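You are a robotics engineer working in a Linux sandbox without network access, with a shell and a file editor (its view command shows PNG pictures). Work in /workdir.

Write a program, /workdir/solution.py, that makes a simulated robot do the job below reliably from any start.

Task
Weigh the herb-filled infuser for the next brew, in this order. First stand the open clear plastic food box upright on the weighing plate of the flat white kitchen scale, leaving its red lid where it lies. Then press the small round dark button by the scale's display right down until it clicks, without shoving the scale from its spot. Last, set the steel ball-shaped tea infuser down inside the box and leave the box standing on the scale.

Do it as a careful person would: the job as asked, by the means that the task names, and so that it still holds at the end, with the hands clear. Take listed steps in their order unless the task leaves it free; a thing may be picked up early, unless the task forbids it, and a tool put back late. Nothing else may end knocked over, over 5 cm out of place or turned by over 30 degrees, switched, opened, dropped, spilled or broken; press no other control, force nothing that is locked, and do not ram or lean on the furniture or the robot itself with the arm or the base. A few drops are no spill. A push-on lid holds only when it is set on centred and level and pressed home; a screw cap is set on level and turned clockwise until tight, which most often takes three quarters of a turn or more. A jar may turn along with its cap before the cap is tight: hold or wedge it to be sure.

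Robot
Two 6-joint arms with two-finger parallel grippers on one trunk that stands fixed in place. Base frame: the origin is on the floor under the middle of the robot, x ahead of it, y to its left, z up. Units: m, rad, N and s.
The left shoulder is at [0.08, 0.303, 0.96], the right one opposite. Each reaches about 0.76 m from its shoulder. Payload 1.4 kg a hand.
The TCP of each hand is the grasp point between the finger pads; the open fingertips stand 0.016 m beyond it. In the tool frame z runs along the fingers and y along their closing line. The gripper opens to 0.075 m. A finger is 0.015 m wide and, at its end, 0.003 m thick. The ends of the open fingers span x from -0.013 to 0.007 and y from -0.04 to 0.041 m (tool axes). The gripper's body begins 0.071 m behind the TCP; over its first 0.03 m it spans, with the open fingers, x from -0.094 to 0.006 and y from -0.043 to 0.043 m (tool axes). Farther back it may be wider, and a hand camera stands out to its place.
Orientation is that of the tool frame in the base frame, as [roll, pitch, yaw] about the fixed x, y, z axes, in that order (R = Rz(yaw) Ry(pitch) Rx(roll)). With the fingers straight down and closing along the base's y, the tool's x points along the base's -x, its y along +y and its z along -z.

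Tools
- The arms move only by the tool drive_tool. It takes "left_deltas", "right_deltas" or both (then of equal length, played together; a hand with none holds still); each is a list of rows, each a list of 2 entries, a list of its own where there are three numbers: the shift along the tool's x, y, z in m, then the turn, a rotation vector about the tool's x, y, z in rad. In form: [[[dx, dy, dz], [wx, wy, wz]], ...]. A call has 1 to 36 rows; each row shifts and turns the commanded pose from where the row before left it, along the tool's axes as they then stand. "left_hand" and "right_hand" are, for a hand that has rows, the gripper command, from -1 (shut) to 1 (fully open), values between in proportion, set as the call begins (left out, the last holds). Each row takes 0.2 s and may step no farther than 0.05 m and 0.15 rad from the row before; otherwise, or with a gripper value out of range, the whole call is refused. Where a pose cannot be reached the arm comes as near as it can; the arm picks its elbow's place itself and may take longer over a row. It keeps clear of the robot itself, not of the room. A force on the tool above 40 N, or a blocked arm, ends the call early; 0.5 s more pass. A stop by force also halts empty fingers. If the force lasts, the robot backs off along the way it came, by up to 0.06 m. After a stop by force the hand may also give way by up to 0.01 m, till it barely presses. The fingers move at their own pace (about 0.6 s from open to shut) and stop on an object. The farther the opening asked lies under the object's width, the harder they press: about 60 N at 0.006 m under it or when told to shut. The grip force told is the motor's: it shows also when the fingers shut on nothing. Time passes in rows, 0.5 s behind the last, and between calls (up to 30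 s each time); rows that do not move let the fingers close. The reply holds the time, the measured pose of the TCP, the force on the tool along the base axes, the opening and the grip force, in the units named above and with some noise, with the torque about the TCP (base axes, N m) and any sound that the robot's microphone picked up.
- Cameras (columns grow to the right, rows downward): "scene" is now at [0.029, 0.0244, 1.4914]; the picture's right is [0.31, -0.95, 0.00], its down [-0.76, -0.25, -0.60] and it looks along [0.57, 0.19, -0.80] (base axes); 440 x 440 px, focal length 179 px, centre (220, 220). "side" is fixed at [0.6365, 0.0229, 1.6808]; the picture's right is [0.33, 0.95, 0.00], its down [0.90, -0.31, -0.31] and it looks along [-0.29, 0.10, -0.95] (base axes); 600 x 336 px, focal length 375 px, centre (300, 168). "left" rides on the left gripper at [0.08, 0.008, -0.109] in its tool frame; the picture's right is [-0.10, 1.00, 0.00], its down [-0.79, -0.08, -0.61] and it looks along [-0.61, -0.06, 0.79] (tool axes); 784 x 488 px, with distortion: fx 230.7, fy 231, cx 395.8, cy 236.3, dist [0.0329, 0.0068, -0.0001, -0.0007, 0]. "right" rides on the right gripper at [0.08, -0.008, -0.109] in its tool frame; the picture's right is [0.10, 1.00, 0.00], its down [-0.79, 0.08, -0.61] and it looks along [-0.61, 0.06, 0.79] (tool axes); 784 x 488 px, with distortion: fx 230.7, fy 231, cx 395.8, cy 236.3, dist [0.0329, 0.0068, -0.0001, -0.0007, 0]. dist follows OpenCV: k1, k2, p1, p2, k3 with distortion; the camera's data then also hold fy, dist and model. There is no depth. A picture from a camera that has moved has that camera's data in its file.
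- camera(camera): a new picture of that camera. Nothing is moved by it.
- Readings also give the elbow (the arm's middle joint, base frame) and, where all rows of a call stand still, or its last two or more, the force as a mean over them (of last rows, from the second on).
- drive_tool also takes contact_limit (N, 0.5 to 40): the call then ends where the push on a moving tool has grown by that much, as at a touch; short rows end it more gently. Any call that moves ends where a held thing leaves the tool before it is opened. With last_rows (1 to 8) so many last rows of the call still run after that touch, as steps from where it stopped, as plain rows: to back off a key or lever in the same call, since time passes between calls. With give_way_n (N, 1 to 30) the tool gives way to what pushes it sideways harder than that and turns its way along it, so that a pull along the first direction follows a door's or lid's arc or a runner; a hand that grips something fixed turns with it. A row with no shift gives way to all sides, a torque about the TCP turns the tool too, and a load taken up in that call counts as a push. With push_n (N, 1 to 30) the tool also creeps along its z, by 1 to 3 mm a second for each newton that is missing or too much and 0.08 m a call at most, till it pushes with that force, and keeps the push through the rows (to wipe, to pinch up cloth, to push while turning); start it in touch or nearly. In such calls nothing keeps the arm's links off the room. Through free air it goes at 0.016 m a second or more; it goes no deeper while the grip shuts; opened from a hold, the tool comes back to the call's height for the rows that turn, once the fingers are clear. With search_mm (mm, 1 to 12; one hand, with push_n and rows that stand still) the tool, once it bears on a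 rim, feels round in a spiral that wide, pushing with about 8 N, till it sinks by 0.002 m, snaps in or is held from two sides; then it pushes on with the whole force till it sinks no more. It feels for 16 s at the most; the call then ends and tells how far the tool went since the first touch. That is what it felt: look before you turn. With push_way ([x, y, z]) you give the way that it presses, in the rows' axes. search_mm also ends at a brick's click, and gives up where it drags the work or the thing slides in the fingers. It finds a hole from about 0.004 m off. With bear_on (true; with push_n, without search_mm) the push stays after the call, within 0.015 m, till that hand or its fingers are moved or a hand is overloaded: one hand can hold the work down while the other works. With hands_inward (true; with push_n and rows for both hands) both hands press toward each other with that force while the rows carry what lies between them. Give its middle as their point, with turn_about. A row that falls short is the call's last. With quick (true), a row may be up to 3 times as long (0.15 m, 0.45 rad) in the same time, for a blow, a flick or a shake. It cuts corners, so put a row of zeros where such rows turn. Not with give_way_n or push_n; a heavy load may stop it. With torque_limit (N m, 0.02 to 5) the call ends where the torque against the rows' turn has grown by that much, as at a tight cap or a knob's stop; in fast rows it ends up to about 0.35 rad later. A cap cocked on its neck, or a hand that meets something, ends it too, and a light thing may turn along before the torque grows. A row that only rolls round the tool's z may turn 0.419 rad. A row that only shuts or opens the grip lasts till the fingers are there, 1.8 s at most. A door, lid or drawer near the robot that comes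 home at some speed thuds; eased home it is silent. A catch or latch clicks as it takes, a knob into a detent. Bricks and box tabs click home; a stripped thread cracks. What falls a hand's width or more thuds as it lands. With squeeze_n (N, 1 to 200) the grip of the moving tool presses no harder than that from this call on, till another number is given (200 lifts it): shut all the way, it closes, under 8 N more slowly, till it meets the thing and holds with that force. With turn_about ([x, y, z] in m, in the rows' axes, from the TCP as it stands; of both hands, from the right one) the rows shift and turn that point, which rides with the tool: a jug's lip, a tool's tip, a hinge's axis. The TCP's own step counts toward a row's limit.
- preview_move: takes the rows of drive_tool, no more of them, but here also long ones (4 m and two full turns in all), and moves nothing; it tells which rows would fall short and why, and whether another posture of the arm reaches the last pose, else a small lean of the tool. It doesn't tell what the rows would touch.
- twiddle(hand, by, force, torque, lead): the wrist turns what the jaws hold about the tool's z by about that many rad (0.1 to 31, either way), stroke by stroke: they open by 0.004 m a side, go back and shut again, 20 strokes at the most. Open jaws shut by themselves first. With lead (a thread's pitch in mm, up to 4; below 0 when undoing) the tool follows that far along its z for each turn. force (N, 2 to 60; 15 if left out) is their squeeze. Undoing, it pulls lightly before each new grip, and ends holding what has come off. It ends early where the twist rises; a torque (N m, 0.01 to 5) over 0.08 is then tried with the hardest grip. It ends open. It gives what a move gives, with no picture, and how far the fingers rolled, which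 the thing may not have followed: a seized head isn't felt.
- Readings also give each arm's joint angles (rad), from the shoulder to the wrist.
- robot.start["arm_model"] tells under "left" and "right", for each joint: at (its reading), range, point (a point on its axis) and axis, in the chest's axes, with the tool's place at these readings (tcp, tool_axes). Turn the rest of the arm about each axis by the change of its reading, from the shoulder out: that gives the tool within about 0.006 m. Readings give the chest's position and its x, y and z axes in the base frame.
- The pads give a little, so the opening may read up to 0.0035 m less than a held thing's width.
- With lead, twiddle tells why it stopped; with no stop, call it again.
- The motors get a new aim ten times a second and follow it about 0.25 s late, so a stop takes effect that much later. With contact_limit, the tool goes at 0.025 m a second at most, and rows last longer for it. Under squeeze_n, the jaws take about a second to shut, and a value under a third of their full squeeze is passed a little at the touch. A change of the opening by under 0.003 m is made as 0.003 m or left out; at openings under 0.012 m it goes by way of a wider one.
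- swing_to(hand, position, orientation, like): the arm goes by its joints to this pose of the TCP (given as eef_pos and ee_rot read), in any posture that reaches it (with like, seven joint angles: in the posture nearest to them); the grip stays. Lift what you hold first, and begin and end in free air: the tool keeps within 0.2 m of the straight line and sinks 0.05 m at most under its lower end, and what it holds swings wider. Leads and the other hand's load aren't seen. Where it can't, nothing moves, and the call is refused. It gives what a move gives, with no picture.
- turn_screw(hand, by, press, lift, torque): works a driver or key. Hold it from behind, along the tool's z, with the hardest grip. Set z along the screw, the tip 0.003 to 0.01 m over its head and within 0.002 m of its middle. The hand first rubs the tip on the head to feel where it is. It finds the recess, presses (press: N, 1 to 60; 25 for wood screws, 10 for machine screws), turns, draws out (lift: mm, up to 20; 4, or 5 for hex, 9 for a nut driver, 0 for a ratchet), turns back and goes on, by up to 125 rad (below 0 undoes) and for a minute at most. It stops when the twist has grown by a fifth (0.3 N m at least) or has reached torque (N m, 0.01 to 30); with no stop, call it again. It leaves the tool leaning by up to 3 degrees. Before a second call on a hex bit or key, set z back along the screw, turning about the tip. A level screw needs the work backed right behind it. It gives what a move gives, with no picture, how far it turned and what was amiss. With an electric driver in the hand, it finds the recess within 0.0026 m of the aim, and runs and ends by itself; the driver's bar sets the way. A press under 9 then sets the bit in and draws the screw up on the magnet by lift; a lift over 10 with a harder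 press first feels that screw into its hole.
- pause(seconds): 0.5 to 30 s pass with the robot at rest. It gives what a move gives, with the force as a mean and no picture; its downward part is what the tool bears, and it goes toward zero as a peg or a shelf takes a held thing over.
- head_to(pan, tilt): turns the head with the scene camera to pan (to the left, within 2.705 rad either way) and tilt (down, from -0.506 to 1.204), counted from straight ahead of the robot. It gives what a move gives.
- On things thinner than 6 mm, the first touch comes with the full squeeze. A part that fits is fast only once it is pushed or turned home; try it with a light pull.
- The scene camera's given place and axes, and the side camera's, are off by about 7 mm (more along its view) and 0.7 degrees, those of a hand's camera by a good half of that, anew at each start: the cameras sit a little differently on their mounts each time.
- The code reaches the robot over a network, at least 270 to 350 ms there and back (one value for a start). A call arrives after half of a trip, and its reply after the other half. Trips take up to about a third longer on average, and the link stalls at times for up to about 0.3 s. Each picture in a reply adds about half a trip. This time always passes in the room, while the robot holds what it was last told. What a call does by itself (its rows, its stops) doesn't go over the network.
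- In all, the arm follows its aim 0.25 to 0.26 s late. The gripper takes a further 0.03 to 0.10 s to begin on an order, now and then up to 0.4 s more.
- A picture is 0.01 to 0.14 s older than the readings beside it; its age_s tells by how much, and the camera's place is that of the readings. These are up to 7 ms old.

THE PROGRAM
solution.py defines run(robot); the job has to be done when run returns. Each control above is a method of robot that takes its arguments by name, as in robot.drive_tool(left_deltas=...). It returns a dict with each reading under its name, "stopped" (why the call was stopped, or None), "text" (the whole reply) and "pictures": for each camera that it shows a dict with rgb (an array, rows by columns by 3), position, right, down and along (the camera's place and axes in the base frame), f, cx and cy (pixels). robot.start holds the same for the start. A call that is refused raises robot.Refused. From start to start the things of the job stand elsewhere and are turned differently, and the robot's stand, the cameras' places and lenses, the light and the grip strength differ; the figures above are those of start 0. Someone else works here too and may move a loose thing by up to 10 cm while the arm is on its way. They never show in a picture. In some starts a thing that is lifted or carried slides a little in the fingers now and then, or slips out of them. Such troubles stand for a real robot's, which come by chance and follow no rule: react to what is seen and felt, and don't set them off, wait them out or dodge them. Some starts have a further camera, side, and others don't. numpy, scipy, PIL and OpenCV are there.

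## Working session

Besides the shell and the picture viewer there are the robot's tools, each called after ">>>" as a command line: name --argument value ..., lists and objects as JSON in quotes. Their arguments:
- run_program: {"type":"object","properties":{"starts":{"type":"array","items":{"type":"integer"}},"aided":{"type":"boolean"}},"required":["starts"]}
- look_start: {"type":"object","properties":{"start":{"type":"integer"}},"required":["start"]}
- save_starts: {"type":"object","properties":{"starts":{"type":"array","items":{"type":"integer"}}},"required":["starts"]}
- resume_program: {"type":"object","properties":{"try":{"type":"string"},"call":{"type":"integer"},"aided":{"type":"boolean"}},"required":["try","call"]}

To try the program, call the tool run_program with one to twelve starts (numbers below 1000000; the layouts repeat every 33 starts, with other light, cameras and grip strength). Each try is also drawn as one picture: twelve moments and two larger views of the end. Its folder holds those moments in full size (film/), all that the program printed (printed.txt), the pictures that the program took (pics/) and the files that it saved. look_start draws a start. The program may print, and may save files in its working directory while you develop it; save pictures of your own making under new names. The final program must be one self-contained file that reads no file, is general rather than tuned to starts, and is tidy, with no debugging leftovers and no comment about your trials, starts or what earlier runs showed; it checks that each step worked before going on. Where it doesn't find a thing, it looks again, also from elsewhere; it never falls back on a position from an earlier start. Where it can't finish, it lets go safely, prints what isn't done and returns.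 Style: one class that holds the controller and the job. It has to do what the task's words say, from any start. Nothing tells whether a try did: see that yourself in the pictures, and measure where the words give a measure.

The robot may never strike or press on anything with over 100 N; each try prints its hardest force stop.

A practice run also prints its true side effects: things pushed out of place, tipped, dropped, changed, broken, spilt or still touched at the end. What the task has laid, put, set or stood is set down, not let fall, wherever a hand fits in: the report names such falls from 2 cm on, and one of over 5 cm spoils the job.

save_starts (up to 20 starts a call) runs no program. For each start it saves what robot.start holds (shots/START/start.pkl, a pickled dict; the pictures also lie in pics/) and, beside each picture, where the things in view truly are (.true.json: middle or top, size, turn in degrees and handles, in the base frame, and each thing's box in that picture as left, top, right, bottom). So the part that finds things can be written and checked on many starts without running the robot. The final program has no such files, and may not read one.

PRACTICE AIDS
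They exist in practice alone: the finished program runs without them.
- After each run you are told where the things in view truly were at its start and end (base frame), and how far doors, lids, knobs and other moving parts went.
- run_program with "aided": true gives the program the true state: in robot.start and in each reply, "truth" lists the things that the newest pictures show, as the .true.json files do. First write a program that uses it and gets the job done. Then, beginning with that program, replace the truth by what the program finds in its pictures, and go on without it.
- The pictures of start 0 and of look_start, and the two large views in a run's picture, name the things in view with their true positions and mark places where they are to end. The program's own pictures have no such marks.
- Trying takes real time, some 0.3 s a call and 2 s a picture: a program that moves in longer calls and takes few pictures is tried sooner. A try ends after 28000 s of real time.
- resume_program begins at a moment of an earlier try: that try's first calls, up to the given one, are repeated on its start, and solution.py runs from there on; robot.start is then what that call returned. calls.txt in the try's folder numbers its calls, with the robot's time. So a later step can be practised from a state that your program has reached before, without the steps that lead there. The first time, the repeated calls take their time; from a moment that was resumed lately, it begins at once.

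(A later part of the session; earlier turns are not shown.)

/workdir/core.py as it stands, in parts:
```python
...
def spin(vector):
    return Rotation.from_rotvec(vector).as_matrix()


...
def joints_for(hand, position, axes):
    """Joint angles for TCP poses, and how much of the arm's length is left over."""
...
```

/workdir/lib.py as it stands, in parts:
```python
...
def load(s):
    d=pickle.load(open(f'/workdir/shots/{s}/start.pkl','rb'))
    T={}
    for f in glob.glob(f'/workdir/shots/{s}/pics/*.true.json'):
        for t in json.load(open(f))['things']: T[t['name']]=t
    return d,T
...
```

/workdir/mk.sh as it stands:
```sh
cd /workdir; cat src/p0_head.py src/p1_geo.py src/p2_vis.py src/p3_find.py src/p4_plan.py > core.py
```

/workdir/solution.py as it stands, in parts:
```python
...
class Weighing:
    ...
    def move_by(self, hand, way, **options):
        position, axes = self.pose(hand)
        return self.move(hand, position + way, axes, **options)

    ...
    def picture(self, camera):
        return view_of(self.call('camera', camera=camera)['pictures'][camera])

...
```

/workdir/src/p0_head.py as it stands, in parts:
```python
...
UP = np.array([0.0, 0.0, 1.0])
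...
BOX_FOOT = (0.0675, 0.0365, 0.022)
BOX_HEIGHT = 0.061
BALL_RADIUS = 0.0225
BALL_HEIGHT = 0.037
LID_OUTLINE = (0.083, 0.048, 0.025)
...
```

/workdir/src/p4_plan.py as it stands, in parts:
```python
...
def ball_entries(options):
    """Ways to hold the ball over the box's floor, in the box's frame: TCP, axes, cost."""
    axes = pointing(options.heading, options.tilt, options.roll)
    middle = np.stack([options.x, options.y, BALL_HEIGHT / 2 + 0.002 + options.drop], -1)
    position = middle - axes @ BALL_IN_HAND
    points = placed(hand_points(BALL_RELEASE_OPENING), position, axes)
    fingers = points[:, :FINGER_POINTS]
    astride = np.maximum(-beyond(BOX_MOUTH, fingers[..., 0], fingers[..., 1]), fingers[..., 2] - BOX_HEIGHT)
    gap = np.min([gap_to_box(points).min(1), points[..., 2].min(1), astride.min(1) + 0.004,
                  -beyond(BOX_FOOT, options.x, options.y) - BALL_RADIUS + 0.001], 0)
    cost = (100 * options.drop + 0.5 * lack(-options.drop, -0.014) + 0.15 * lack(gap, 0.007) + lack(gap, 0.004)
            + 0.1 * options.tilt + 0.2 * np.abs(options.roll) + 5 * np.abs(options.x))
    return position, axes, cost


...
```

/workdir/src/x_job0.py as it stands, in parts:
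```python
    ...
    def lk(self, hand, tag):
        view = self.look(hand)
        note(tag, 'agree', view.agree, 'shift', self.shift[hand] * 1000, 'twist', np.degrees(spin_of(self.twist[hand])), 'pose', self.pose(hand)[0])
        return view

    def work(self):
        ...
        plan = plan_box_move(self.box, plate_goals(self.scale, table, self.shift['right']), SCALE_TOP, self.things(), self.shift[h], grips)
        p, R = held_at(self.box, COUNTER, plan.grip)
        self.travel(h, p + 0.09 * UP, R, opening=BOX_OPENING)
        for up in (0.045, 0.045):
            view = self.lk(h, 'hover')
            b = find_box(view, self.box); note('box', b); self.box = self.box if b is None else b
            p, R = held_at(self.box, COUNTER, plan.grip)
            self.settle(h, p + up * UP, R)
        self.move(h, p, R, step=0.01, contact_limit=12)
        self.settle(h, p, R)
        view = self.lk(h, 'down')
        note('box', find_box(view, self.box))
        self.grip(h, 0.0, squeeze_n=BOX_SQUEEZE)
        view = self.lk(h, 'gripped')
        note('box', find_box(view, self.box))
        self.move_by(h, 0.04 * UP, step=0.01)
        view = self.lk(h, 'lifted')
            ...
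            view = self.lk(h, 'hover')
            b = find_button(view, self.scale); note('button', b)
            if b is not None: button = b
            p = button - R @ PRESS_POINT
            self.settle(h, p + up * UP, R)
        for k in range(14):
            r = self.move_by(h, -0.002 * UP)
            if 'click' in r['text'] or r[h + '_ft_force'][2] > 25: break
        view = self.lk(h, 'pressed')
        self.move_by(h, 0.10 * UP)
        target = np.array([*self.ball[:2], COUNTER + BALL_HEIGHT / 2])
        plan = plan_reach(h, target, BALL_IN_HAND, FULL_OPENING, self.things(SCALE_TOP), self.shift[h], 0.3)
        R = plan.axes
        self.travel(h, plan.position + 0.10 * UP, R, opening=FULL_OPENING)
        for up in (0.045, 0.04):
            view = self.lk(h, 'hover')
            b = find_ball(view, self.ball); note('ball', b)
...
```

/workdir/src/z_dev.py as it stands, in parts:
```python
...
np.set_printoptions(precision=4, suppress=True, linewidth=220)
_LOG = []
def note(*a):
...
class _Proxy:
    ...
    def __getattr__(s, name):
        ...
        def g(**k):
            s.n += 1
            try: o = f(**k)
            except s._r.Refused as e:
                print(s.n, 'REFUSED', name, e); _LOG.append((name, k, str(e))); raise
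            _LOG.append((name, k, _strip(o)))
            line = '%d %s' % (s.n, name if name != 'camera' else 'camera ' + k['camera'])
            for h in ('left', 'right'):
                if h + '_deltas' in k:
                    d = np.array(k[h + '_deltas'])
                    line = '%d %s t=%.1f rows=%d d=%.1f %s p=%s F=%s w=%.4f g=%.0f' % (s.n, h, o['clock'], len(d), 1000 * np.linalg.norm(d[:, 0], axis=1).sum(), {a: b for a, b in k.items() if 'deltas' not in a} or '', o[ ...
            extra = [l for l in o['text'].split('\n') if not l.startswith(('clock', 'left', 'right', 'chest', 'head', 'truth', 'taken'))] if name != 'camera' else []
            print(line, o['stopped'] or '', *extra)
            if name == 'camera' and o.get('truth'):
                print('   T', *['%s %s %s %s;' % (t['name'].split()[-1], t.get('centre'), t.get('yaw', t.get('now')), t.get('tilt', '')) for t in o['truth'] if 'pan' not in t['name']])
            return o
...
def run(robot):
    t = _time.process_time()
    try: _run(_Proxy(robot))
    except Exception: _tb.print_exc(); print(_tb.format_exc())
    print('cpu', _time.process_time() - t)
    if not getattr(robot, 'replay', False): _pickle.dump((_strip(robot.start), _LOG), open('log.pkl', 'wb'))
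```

```bash
cd /workdir; cut -c1-260 runs/005_start0/printed.txt | sed 's/; lid.*//; s/stopped in row.*the force on the tool changed/CONTACT/' 
```

```text
1 left t=2.3 rows=8 d=207.4 {'left_hand': 1.0} p=[0.2382, 0.5195, 0.9886] F=[-0.8, -1.8, -2.1] w=0.0750 g=0 
2 right t=6.8 rows=18 d=604.0 {'right_hand': 1.0} p=[0.2413, -0.5219, 0.9879] F=[3.2, -4.1, 1.5] w=0.0750 g=0 
3 head_to 
4 camera scene 
   T box [0.44, 0.355, 0.732] 49.0 0; button [0.406, 0.017, 0.721] -0.0 ; infuser [0.584, -0.088, 0.72] -127.0 0; scale [0.494, 0.069, 0.711] -92.0 0;
   # survey [ 0.4892  0.0791 -0.0383] [0.4376 0.3641 0.8796] [ 0.5761 -0.076  -0.0049] [0.747  0.255  1.5708]
5 camera left 
   T box [0.44, 0.355, 0.732] 49.0 0; button [0.406, 0.017, 0.721] -0.0 ; infuser [0.584, -0.088, 0.72] -127.0 0; scale [0.494, 0.069, 0.711] -92.0 0;
6 camera right 
   T box [0.44, 0.355, 0.732] 49.0 0; button [0.406, 0.017, 0.721] -0.0 ; infuser [0.584, -0.088, 0.72] -127.0 0; scale [0.494, 0.069, 0.711] -92.0 0;
   # tips {'left': array([ 0.0065, -0.0012, -0.0042]), 'right': array([ 0.0018, -0.0001, -0.0026])}
7 left t=17.6 rows=12 d=337.8 {'left_hand': 0.06666666666666665} p=[0.4698, 0.3379, 0.8461] F=[-5.9, 0.4, 0.6] w=0.0400 g=0 
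8 camera left 
   T box [0.44, 0.355, 0.732] 49.0 0; button [0.406, 0.017, 0.721] -0.0 ; infuser [0.584, -0.088, 0.72] -127.0 0; scale [0.494, 0.069, 0.711] -92.0 0
   # hover agree 75 shift [-0.9072  9.254   2.1022] twist [-0.1581  1.1264 -1.4187] pose [0.4689 0.3472 0.8482]
   # box [0.4371 0.3629 0.8526]
9 left t=19.7 rows=2 d=53.4  p=[0.47, 0.328, 0.7966] F=[0.2, 0.2, 1.4] w=0.0400 g=0 
10 left t=20.8 rows=1 d=3.3  p=[0.469, 0.3273, 0.7944] F=[0.5, 1.1, 1.6] w=0.0400 g=0 
11 camera left 
   T box [0.44, 0.355, 0.732] 49.0 0; button [0.406, 0.017, 0.721] -0.0 ; infuser [0.584, -0.088, 0.72] -127.0 0; scale [0.494, 0.069, 0.711] -92.0 0
   # hover agree 63 shift [-1.0353  9.9268  2.0992] twist [-0.1313  1.2511 -1.5101] pose [0.468  0.3372 0.7965]
   # box [0.4381 0.364  0.8532]
12 left t=24.3 rows=5 d=45.5 {'contact_limit': 12} p=[0.4697, 0.3273, 0.7492] F=[0.0, 1.2, 2.0] w=0.0400 g=0 
13 camera left 
   T box [0.44, 0.355, 0.732] 49.0 0; button [0.406, 0.017, 0.721] -0.0 ; infuser [0.584, -0.088, 0.72] -127.0 0; scale [0.494, 0.069, 0.711] -92.0 0
   # down agree 44 shift [-1.1887  9.9763  3.4902] twist [-0.2841  1.9176 -1.2937] pose [0.4685 0.3373 0.7527]
   # box None
14 left t=28.1 rows=1 d=0.0 {'squeeze_n': 20, 'left_hand': -1.0} p=[0.4678, 0.3276, 0.7463] F=[-2.5, -0.3, 1.8] w=0.0067 g=17 
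15 camera left 
   T box [0.439, 0.356, 0.732] 49.0 0; button [0.406, 0.017, 0.721] -0.0 ; infuser [0.584, -0.088, 0.72] -127.0 0; scale [0.494, 0.069, 0.711] -92.0 0
   # gripped agree 56 shift [-1.9161  9.687   2.2806] twist [ 0.0726  1.0418 -1.4936] pose [0.4659 0.3373 0.7486]
   # box None
16 left t=30.8 rows=5 d=40.0  p=[0.4621, 0.3277, 0.7746] F=[-2.0, 0.8, -2.7] w=0.0062 g=20 
17 camera left 
   T box [0.435, 0.355, 0.758] 48.0 4; button [0.406, 0.017, 0.721] -0.0 ; infuser [0.584, -0.088, 0.72] -127.0 0; scale [0.494, 0.069, 0.711] -92.0 0
   # lifted agree 58 shift [-1.5944  9.0729  1.226 ] twist [-0.0453  1.0545 -1.3829] pose [0.4605 0.3368 0.7758]
18 left t=37.2 rows=24 d=276.2  p=[0.4735, 0.0553, 0.7997] F=[-8.5, 5.5, -0.7] w=0.0056 g=16 
19 camera left 
   T box [0.51, 0.071, 0.785] -70.0 5; button [0.406, 0.017, 0.721] -0.0 ; infuser [0.584, -0.088, 0.72] -127.0 0; scale [0.494, 0.069, 0.711] -92.0 0
   # over agree 47 shift [-5.1241 14.9066 -0.2271] twist [ 0.2843  1.0442 -1.4429] pose [0.4684 0.0702 0.7995]
   # scale [ 0.4907  0.0791 -0.044 ]
20 left t=39.0 rows=1 d=19.3  p=[0.4724, 0.0518, 0.7814] F=[-9.8, 3.9, 0.3] w=0.0056 g=17 
21 left t=40.1 rows=1 d=2.9  p=[0.4734, 0.0491, 0.7806] F=[-9.9, 5.4, 1.5] w=0.0056 g=17 
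22 camera left 
   T box [0.51, 0.064, 0.765] -71.0 6; button [0.406, 0.017, 0.721] -0.0 ; infuser [0.584, -0.088, 0.72] -127.0 0; scale [0.494, 0.069, 0.711] -92.0 0
   # low agree 53 shift [-5.5482 15.5639 -0.1569] twist [ 0.2825  0.8928 -1.3697] pose [0.4679 0.0647 0.7804]
23 left t=42.0 rows=1 d=3.0  p=[0.4732, 0.0489, 0.7781] F=[-3.4, 2.5, 2.2] w=0.0056 g=18 
24 left t=43.0 rows=1 d=3.0  p=[0.4734, 0.0487, 0.7758] F=[-3.0, 2.4, 1.0] w=0.0056 g=17 
25 left t=44.1 rows=1 d=3.0  p=[0.4744, 0.0484, 0.7739] F=[-2.5, 1.6, 0.8] w=0.0056 g=17 
26 left t=45.1 rows=1 d=3.0  p=[0.475, 0.0485, 0.7715] F=[-3.2, 2.2, 1.0] w=0.0056 g=17 
27 left t=46.2 rows=1 d=3.0  p=[0.4759, 0.0478, 0.7709] F=[-1.9, 2.2, 1.7] w=0.0056 g=17 
28 left t=47.3 rows=1 d=3.0  p=[0.4777, 0.0469, 0.7701] F=[-2.1, 1.8, 3.5] w=0.0056 g=17 
29 camera left 
   T box [0.514, 0.062, 0.756] -70.0 5; button [0.406, 0.017, 0.721] -0.0 ; infuser [0.584, -0.088, 0.72] -127.0 0; scale [0.494, 0.069, 0.711] -92.0 0
   # set agree 51 shift [-6.2803 15.2579  0.226 ] twist [ 0.2595  0.9175 -1.2873] pose [0.4714 0.0622 0.7703]
30 left t=49.7 rows=1 d=0.0 {'left_hand': -0.19999999999999996} p=[0.4778, 0.0475, 0.7706] F=[-0.5, 0.2, 0.7] w=0.0297 g=0 
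31 camera left 
   T box [0.516, 0.061, 0.75] -69.0 0; button [0.406, 0.017, 0.721] -0.0 ; infuser [0.584, -0.088, 0.72] -127.0 0; scale [0.494, 0.069, 0.711] -92.0 0
   # released agree 47 shift [-5.8272 15.3882 -0.1567] twist [ 0.4751  0.8305 -1.1418] pose [0.472  0.0629 0.7704]
32 left t=52.1 rows=4 d=50.0  p=[0.4747, 0.0485, 0.8024] F=[-0.1, 0.5, -2.5] w=0.0297 g=0 
33 camera left 
   T box [0.516, 0.061, 0.75] -69.0 0; button [0.406, 0.017, 0.721] -0.0 ; infuser [0.584, -0.088, 0.72] -127.0 0; scale [0.494, 0.069, 0.711] -92.0 0
   # above agree 62 shift [-5.2933 15.4202 -0.7744] twist [ 0.3966  0.9321 -1.3301] pose [0.4694 0.0639 0.8016]
34 left t=54.1 rows=2 d=30.0  p=[0.475, 0.0487, 0.832] F=[-1.6, 1.0, -2.8] w=0.0297 g=0 
35 left t=58.8 rows=19 d=595.4 {'left_hand': 1.0} p=[0.2499, 0.5046, 0.9897] F=[5.5, 3.1, 1.9] w=0.0750 g=0 
36 camera scene 
   T box [0.516, 0.061, 0.75] -69.0 0; button [0.406, 0.017, 0.721] -0.0 ; infuser [0.584, -0.088, 0.72] -127.0 0; scale [0.494, 0.069, 0.711] -92.0 0;
37 right t=64.7 rows=22 d=680.4 {'right_hand': -1.0} p=[0.4001, 0.0283, 0.845] F=[0.8, 0.4, -0.3] w=0.0000 g=40 
38 camera right 
   T box [0.516, 0.061, 0.75] -69.0 0; button [0.406, 0.017, 0.721] -0.0 ; infuser [0.584, -0.088, 0.72] -127.0 0; scale [0.494, 0.069, 0.711] -92.0 0; door [0.419, 0.024, 0.393] 0.0 
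   # hover agree 113 shift [-1.8763  0.7459 -3.8745] twist [0.4976 2.4472 1.4052] pose [0.3982 0.029  0.8411]
   # button [0.4018 0.0272 0.723 ]
39 right t=67.0 rows=3 d=71.8  p=[0.4074, 0.0315, 0.7767] F=[-1.3, 0.3, 2.6] w=0.0000 g=40 
40 right t=68.2 rows=1 d=6.1  p=[0.4044, 0.0267, 0.7713] F=[2.9, 2.7, 0.3] w=0.0000 g=41 
41 right t=69.2 rows=1 d=2.1  p=[0.4042, 0.0263, 0.7713] F=[1.8, 1.1, 0.9] w=0.0000 g=41 
42 camera right 
   T box [0.516, 0.061, 0.75] -69.0 0; button [0.406, 0.017, 0.721] -0.0 ; infuser [0.584, -0.088, 0.72] -127.0 0; scale [0.494, 0.069, 0.711] -92.0 0; door [0.419, 0.024, 0.393] 0.0 
   # hover agree 67 shift [-3.3057  1.8189 -3.1785] twist [0.5288 2.5765 1.1438] pose [0.4009 0.0281 0.7681]
   # button [0.4011 0.0271 0.723 ]
43 right t=71.1 rows=1 d=16.7  p=[0.4057, 0.0273, 0.7582] F=[-6.0, -5.1, 2.2] w=0.0000 g=41 
44 right t=72.1 rows=1 d=3.8  p=[0.405, 0.0258, 0.7541] F=[1.1, 1.1, 1.9] w=0.0000 g=41 
45 camera right 
   T box [0.516, 0.061, 0.75] -69.0 0; button [0.406, 0.017, 0.721] -0.0 ; infuser [0.584, -0.088, 0.72] -127.0 0; scale [0.494, 0.069, 0.711] -92.0 0; door [0.419, 0.024, 0.393] 0.0 
   # hover agree 55 shift [-3.8632  1.4337 -2.8942] twist [0.451  2.5765 1.0485] pose [0.4011 0.0272 0.7512]
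   # button [0.4008 0.0269 0.723 ]
46 right t=74.0 rows=1 d=5.8  p=[0.4044, 0.0251, 0.7478] F=[-4.0, -4.1, 1.0] w=0.0000 g=40 
47 right t=75.0 rows=1 d=1.7  p=[0.4056, 0.0265, 0.7479] F=[-5.9, -5.2, 2.1] w=0.0000 g=40 
48 right t=76.1 rows=1 d=2.0  p=[0.4059, 0.0264, 0.7476] F=[-2.0, -1.1, 1.7] w=0.0000 g=40 
49 right t=77.1 rows=1 d=2.0  p=[0.4068, 0.0275, 0.7466] F=[-0.1, 0.3, 1.9] w=0.0000 g=41 
50 right t=78.2 rows=1 d=2.0  p=[0.4061, 0.0265, 0.7431] F=[-4.0, -3.7, 2.1] w=0.0000 g=40 
51 right t=79.2 rows=1 d=2.0  p=[0.4062, 0.0265, 0.7426] F=[-2.9, -3.1, 1.8] w=0.0000 g=40 
52 right t=80.2 rows=1 d=2.0  p=[0.4061, 0.0269, 0.7424] F=[-2.2, -0.6, 2.6] w=0.0000 g=41 
53 right t=81.3 rows=1 d=2.0  p=[0.4054, 0.0272, 0.7411] F=[-1.5, -1.0, 5.0] w=0.0000 g=41  heard: click
54 camera right 
   T box [0.516, 0.061, 0.75] -69.0 0; button [0.406, 0.017, 0.72] 0.0014 ; infuser [0.584, -0.088, 0.72] -127.0 0; scale [0.494, 0.069, 0.711] -92.0 0; door [0.419, 0.024, 0.393] 0.0 
   # pressed agree 50 shift [-3.9745  0.8128 -2.0842] twist [0.4695 2.6584 1.0277] pose [0.4014 0.028  0.739 ]
55 right t=83.7 rows=4 d=100.0  p=[0.4024, 0.0238, 0.8219] F=[-1.8, -2.2, -2.7] w=0.0000 g=41 
56 right t=86.1 rows=8 d=203.7 {'right_hand': 1.0} p=[0.5769, -0.0789, 0.8453] F=[-5.4, -3.6, -0.5] w=0.0750 g=0 
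57 camera right 
   T box [0.516, 0.061, 0.75] -69.0 0; button [0.406, 0.017, 0.721] -0.0 ; infuser [0.584, -0.088, 0.72] -127.0 0; scale [0.494, 0.069, 0.711] -92.0 0; cap [0.812, -0.325, 0.713] -90.0 0; cap [0.808, -0.363, 0.713] 9.0 0; cap [0.848, -0.326, 0.713] -153.0 0; l
   # hover agree 127 shift [-6.6538  6.9488 -6.7569] twist [0.2878 2.7411 1.4156] pose [ 0.5702 -0.072   0.8385]
   # ball [ 0.5811 -0.0759  0.0321]
58 right t=88.6 rows=3 d=67.7  p=[0.5829, -0.0826, 0.7771] F=[-4.8, -0.4, 1.8] w=0.0750 g=0 
59 right t=89.8 rows=1 d=2.4  p=[0.587, -0.0837, 0.778] F=[0.8, 1.5, 0.0] w=0.0750 g=0 
60 right t=90.9 rows=1 d=2.9  p=[0.5846, -0.0842, 0.7746] F=[5.6, 3.0, 0.3] w=0.0750 g=0 
61 camera right 
   T box [0.516, 0.061, 0.75] -69.0 0; button [0.406, 0.017, 0.721] -0.0 ; infuser [0.584, -0.088, 0.72] -127.0 0; scale [0.494, 0.069, 0.711] -92.0 0; cap [0.812, -0.325, 0.713] -90.0 0; cap [0.808, -0.363, 0.713] 9.0 0; cap [0.848, -0.326, 0.713] -153.0 0; l
   # hover agree 69 shift [-8.3679  6.     -5.5023] twist [-0.138   2.7498  1.1306] pose [ 0.5762 -0.0782  0.7691]
   # ball [ 0.5787 -0.0782  0.344 ]
62 right t=92.8 rows=1 d=3.3  p=[0.5818, -0.0859, 0.7693] F=[3.6, 1.3, -0.2] w=0.0750 g=0 
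63 right t=93.8 rows=1 d=3.2  p=[0.5819, -0.0858, 0.7679] F=[-4.9, -1.4, 0.2] w=0.0750 g=0 
64 right t=94.8 rows=1 d=4.3  p=[0.5828, -0.0869, 0.7692] F=[5.1, 2.3, -2.1] w=0.0750 g=0 
65 right t=97.2 rows=4 d=37.3 {'contact_limit': 12} p=[0.5886, -0.0829, 0.7478] F=[-4.8, -2.6, 1.7] w=0.0750 g=0 
66 right t=98.3 rows=1 d=16.9  p=[0.5846, -0.0856, 0.732] F=[1.2, 1.0, 1.6] w=0.0750 g=0 
67 camera right 
   T box [0.516, 0.061, 0.75] -69.0 0; button [0.406, 0.017, 0.721] -0.0 ; infuser [0.584, -0.088, 0.72] -127.0 0; scale [0.494, 0.069, 0.711] -92.0 0; cap [0.812, -0.325, 0.713] -90.0 0; cap [0.808, -0.363, 0.713] 9.0 0; cap [0.848, -0.326, 0.713] -153.0 0; t
   # down agree 57 shift [-8.2318  5.5723 -4.6938] twist [-0.0814  2.5947  1.0614] pose [ 0.5764 -0.08    0.7273]
68 right t=101.7 rows=1 d=0.0 {'squeeze_n': 25, 'right_hand': -1.0} p=[0.5839, -0.0853, 0.7294] F=[2.7, 1.9, 0.7] w=0.0437 g=22 
69 camera right 
   T box [0.516, 0.061, 0.75] -69.0 0; button [0.406, 0.017, 0.721] -0.0 ; infuser [0.585, -0.089, 0.721] -127.0 0; scale [0.494, 0.069, 0.711] -92.0 0; cap [0.812, -0.325, 0.713] -90.0 0; cap [0.808, -0.363, 0.713] 9.0 0; cap [0.848, -0.326, 0.713] -153.0 0; 
   # gripped agree 51 shift [-8.2183  6.0061 -4.8594] twist [-0.098   2.6717  1.0939] pose [ 0.5757 -0.0793  0.7245]
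70 right t=104.7 rows=7 d=95.0  p=[0.5802, -0.0882, 0.8054] F=[-0.8, 1.0, -3.9] w=0.0437 g=22 
71 camera right 
   T box [0.516, 0.061, 0.75] -69.0 0; button [0.406, 0.017, 0.721] -0.0 ; infuser [0.581, -0.091, 0.796] -127.0 2; scale [0.494, 0.069, 0.711] -92.0 0; cap [0.812, -0.325, 0.713] -90.0 0; cap [0.808, -0.363, 0.713] 9.0 0; cap [0.848, -0.326, 0.713] -153.0 0; 
   # lifted agree 76 shift [-7.5437  6.7551 -6.3811] twist [0.0428 3.1032 1.3037] pose [ 0.5727 -0.0814  0.799 ]
   # entry namespace(position=array([0.5038, 0.0771, 0.746 ]), axes=array([[-0.8085, -0.342 ,  0.479 ],
       [-0.2943,  0.9397,  0.1743],
       [-0.5097,  0.    , -0.8603]]), tilt=np.float64(0.5348487755982989), roll=np.float64(0.0), drop=np.float64(0.0), cost=np.float64(0.05348487755982989))
72 right t=107.2 rows=4 d=174.8  p=[0.511, 0.0689, 0.8317] F=[5.1, 5.6, -3.3] w=0.0437 g=23 
73 camera right 
   T box [0.516, 0.061, 0.75] -69.0 0; button [0.406, 0.017, 0.721] -0.0 ; infuser [0.514, 0.063, 0.82] -129.0 6; scale [0.494, 0.069, 0.711] -92.0 0
   # over agree 121 shift [-3.0572  1.2779 -9.5913] twist [1.0163 2.4146 0.5445] pose [0.5079 0.0702 0.8221]
74 right t=109.2 rows=1 d=10.1  p=[0.5091, 0.0748, 0.8312] F=[3.0, 2.2, -0.8] w=0.0437 g=22 
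75 right t=110.3 rows=1 d=6.1  p=[0.5101, 0.0783, 0.8335] F=[6.5, 6.3, 0.9] w=0.0437 g=22 
76 right t=111.4 rows=1 d=8.9  p=[0.5073, 0.0761, 0.8271] F=[1.2, 1.7, 1.7] w=0.0437 g=22 
77 right t=114.2 rows=6 d=51.5 {'contact_limit': 12} p=[0.5062, 0.075, 0.7785] F=[0.5, 0.3, 1.7] w=0.0437 g=22 
78 right t=115.3 rows=1 d=8.0  p=[0.5051, 0.0729, 0.7636] F=[-3.0, -2.6, 0.0] w=0.0437 g=22 
79 right t=116.3 rows=1 d=7.8  p=[0.506, 0.0761, 0.7658] F=[-0.1, -0.9, -0.4] w=0.0437 g=23 
80 right t=117.4 rows=1 d=4.9  p=[0.5059, 0.0761, 0.765] F=[9.5, 7.8, -3.6] w=0.0437 g=22 
81 camera right 
   T box [0.516, 0.061, 0.75] -69.0 0; button [0.406, 0.017, 0.721] -0.0 ; infuser [0.511, 0.067, 0.753] -130.0 5; scale [0.494, 0.069, 0.711] -92.0 0
   # in agree 45 shift [-1.9296 -0.8793 -9.4309] twist [1.3833 2.0524 0.8422] pose [0.504  0.0752 0.7556]
82 right t=119.5 rows=1 d=9.7 {'contact_limit': 12} p=[0.507, 0.0771, 0.7667] F=[1.6, 1.8, 0.0] w=0.0437 g=22 CONTACT by as much as was asked; the commanded pose now lies on the row's line, as far along as t
83 right t=120.5 rows=1 d=11.4  p=[0.5064, 0.0779, 0.7623] F=[2.5, 2.3, 0.1] w=0.0437 g=22 
84 right t=121.6 rows=1 d=6.9  p=[0.5046, 0.077, 0.753] F=[-7.7, -7.4, 2.6] w=0.0437 g=22 
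85 right t=122.6 rows=1 d=2.9  p=[0.5058, 0.078, 0.7531] F=[-4.8, -6.3, 0.7] w=0.0437 g=23 
86 camera right 
   T box [0.516, 0.061, 0.75] -69.0 0; button [0.406, 0.017, 0.721] -0.0 ; infuser [0.512, 0.069, 0.743] -130.0 4; scale [0.494, 0.069, 0.711] -92.0 0
   # set agree 42 shift [-1.4728 -0.3328 -8.0848] twist [1.4625 2.0234 0.8577] pose [0.5043 0.0777 0.745 ]
87 right t=124.4 rows=1 d=0.0 {'right_hand': 0.43999999999999995} p=[0.5062, 0.0779, 0.7533] F=[-1.0, -0.5, 1.3] w=0.0535 g=0 
88 camera right 
   T box [0.516, 0.061, 0.75] -69.0 0; button [0.406, 0.017, 0.721] -0.0 ; infuser [0.513, 0.069, 0.743] -130.0 0; scale [0.494, 0.069, 0.711] -92.0 0
   # released agree 42 shift [-1.8119 -0.1334 -8.2462] twist [1.4567 2.0375 0.8234] pose [0.5044 0.0778 0.7451]
89 right t=127.0 rows=5 d=75.0  p=[0.5034, 0.0739, 0.8112] F=[-2.9, -3.5, -2.2] w=0.0535 g=0 
90 camera right 
   T box [0.516, 0.061, 0.75] -69.0 0; button [0.406, 0.017, 0.721] -0.0 ; infuser [0.513, 0.069, 0.743] -130.0 0; scale [0.494, 0.069, 0.711] -92.0 0
   # above agree 110 shift [-2.1633 -0.476  -8.8072] twist [1.1858 2.3462 0.7085] pose [0.5012 0.0734 0.8024]
91 right t=134.0 rows=27 d=785.5 {'right_hand': 1.0} p=[0.246, -0.5211, 0.9976] F=[4.6, -3.5, 2.3] w=0.0745 g=0 
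92 camera scene 
   T box [0.516, 0.061, 0.75] -69.0 0; button [0.406, 0.017, 0.721] -0.0 ; infuser [0.513, 0.069, 0.743] -130.0 0; scale [0.494, 0.069, 0.711] -92.0 0;
cpu 12.445300804
```

View /workdir/runs/005_start0/film.png

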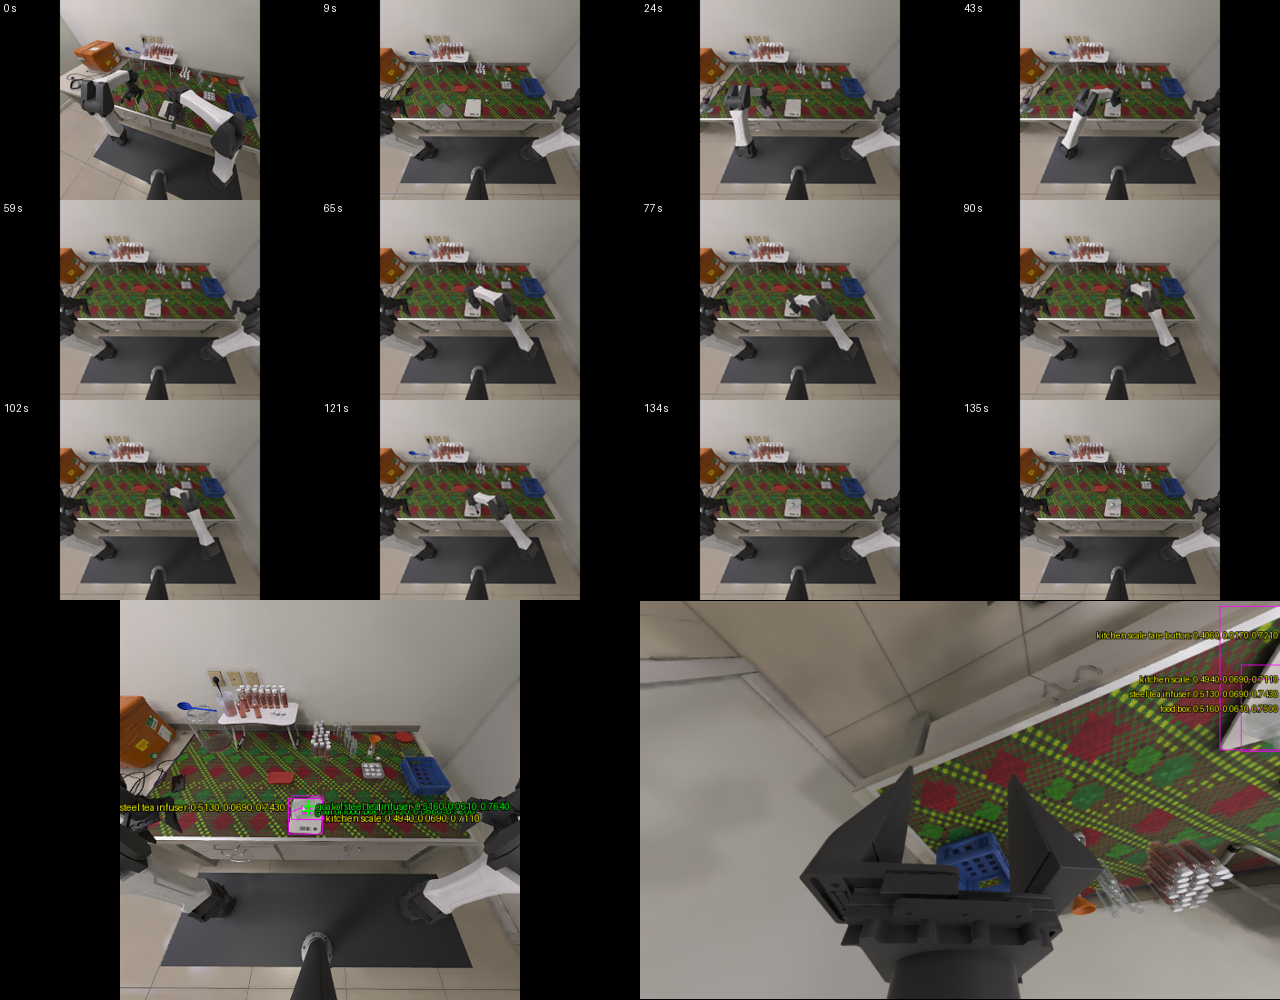

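```bash
cd /workdir; sh mk.sh; cat > t_servo.py <<'EOF'
import sys,pickle
from core import *
np.set_printoptions(precision=1,suppress=True,linewidth=220,floatmode='fixed',sign=' ')
st,L=pickle.load(open(f'runs/{sys.argv[1]}/log.pkl','rb'))
def pose(o,h): return np.array(o[h+'_eef_pos']),Rotation.from_euler('xyz',o[h+'_ee_rot']).as_matrix()
for h in ('left','right'):
    p,R=pose(st,h); qm0=joints_for(h,p,R)[0]; qc0=qm0
    for n,(name,k,o) in enumerate(L):
        if h+'_deltas' not in k: continue
        for d,w in k[h+'_deltas']: p=p+R@d; R=R@spin(w)
        pm,Rm=pose(o,h); qm=joints_for(h,pm,Rm)[0]; qc=joints_for(h,p,R)[0]
        f=lambda a:' '.join('%5.0f'%x for x in a)
        print('%2d'%(n+1),h[0],'dq cmd',f((qc-qc0)[:5]*1000),'| dq',f((qm-qm0)[:5]*1000),'| err',f((qm-qc)*1000),'| mm',f((pm-p)*1000),'| F',f(o[h+'_ft_force']),'S' if o['stopped'] else '','C' if 'contact_limit' in k else '')
        qm0,qc0=qm,qc
EOF
python3 t_servo.py 005_start0
```

```text
Traceback (most recent call last):
  File "/workdir/t_servo.py", line 4, in <module>
    st,L=pickle.load(open(f'runs/{sys.argv[1]}/log.pkl','rb'))
                     ~~~~^^^^^^^^^^^^^^^^^^^^^^^^^^^^^^^^^^^^
FileNotFoundError: [Errno 2] No such file or directory: 'runs/005_start0/log.pkl'
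```

```bash
cd /workdir; ls runs/005_start0 runs/004_start0; tail -3 runs/005_start0/printed.txt | cut -c1-200; head -c 600 runs/005_start0/calls.txt
```

```text
runs/004_start0:
calls.txt
film
film.png
pics
printed.txt
solution.py

runs/005_start0:
calls.txt
film
film.png
pics
printed.txt
solution.py
92 camera scene 
   T box [0.516, 0.061, 0.75] -69.0 0; button [0.406, 0.017, 0.721] -0.0 ; infuser [0.513, 0.069, 0.743] -130.0 0; scale [0.494, 0.069, 0.711] -92.0 0;
cpu 12.445300804
1 2.3 s drive_tool
2 6.8 s drive_tool
3 8.3 s head_to
4 8.7 s camera
5 11.9 s camera
6 12.5 s camera
7 17.6 s drive_tool
8 17.9 s camera
9 19.7 s drive_tool
10 20.8 s drive_tool
11 21.1 s camera
12 24.3 s drive_tool
13 24.6 s camera
14 28.1 s drive_tool
15 28.4 s camera
16 30.8 s drive_tool
17 31.1 s camera
18 37.2 s drive_tool
19 37.5 s camera
20 39.0 s drive_tool
21 40.1 s drive_tool
22 40.4 s camera
23 42.0 s drive_tool
24 43.0 s drive_tool
25 44.1 s drive_tool
26 45.1 s drive_tool
27 46.2 s drive_tool
28 47.3 s drive_tool
29 47.6 s camera
30 49.7 s drive_tool
31 50.0 s camera
32 52.1 s dri
```

```bash
cd /workdir; python3 - <<'EOF'
s=open('src/z_dev.py').read()
s=s.replace("if not getattr(robot, 'replay', False): ","if not _REPLAY: ").replace("_LOG = []","_LOG = []; _REPLAY = False")
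s=s.replace("except Exception: _tb.print_exc(); print(_tb.format_exc())","except Exception: print(_tb.format_exc())")
s=s.replace("print(line, o['stopped'] or '', *extra)","print(line, *[l[:75] for l in extra])")
s=s.replace("if 'pan' not in t['name']])","if t['name'].split()[-1] in ('box','button','infuser','scale')])")
open('src/z_dev.py','w').write(s)
s=open('src/x_job0.py').read()
s=s.replace("""        view = self.lk(h, 'pressed')""","""        for k in range(3):
            self.picture(h)
            r = self.move_by(h, -0.004 * UP)
        view = self.lk(h, 'pressed')""")
s=s.replace("contact_limit=12","contact_limit=20")
open('src/x_job0.py','w').write(s)
s=open('src/p4_plan.py').read()
s=s.replace("BALL_HEIGHT / 2 + 0.002 + options.drop","BOX_FLOOR + BALL_HEIGHT / 2 + options.drop").replace("points[..., 2].min(1), astride","points[..., 2].min(1) - BOX_FLOOR, astride")
open('src/p4_plan.py','w').write(s)
s=open('src/p0_head.py').read()
s=s.replace("BOX_HEIGHT = 0.061\n","BOX_HEIGHT = 0.061\nBOX_FLOOR = 0.0045\n")
open('src/p0_head.py','w').write(s)
EOF
cat src/p[0-5]_*.py src/x_job0.py src/z_dev.py > solution.py; python3 -c "import solution"
```

```text
(no output)
```

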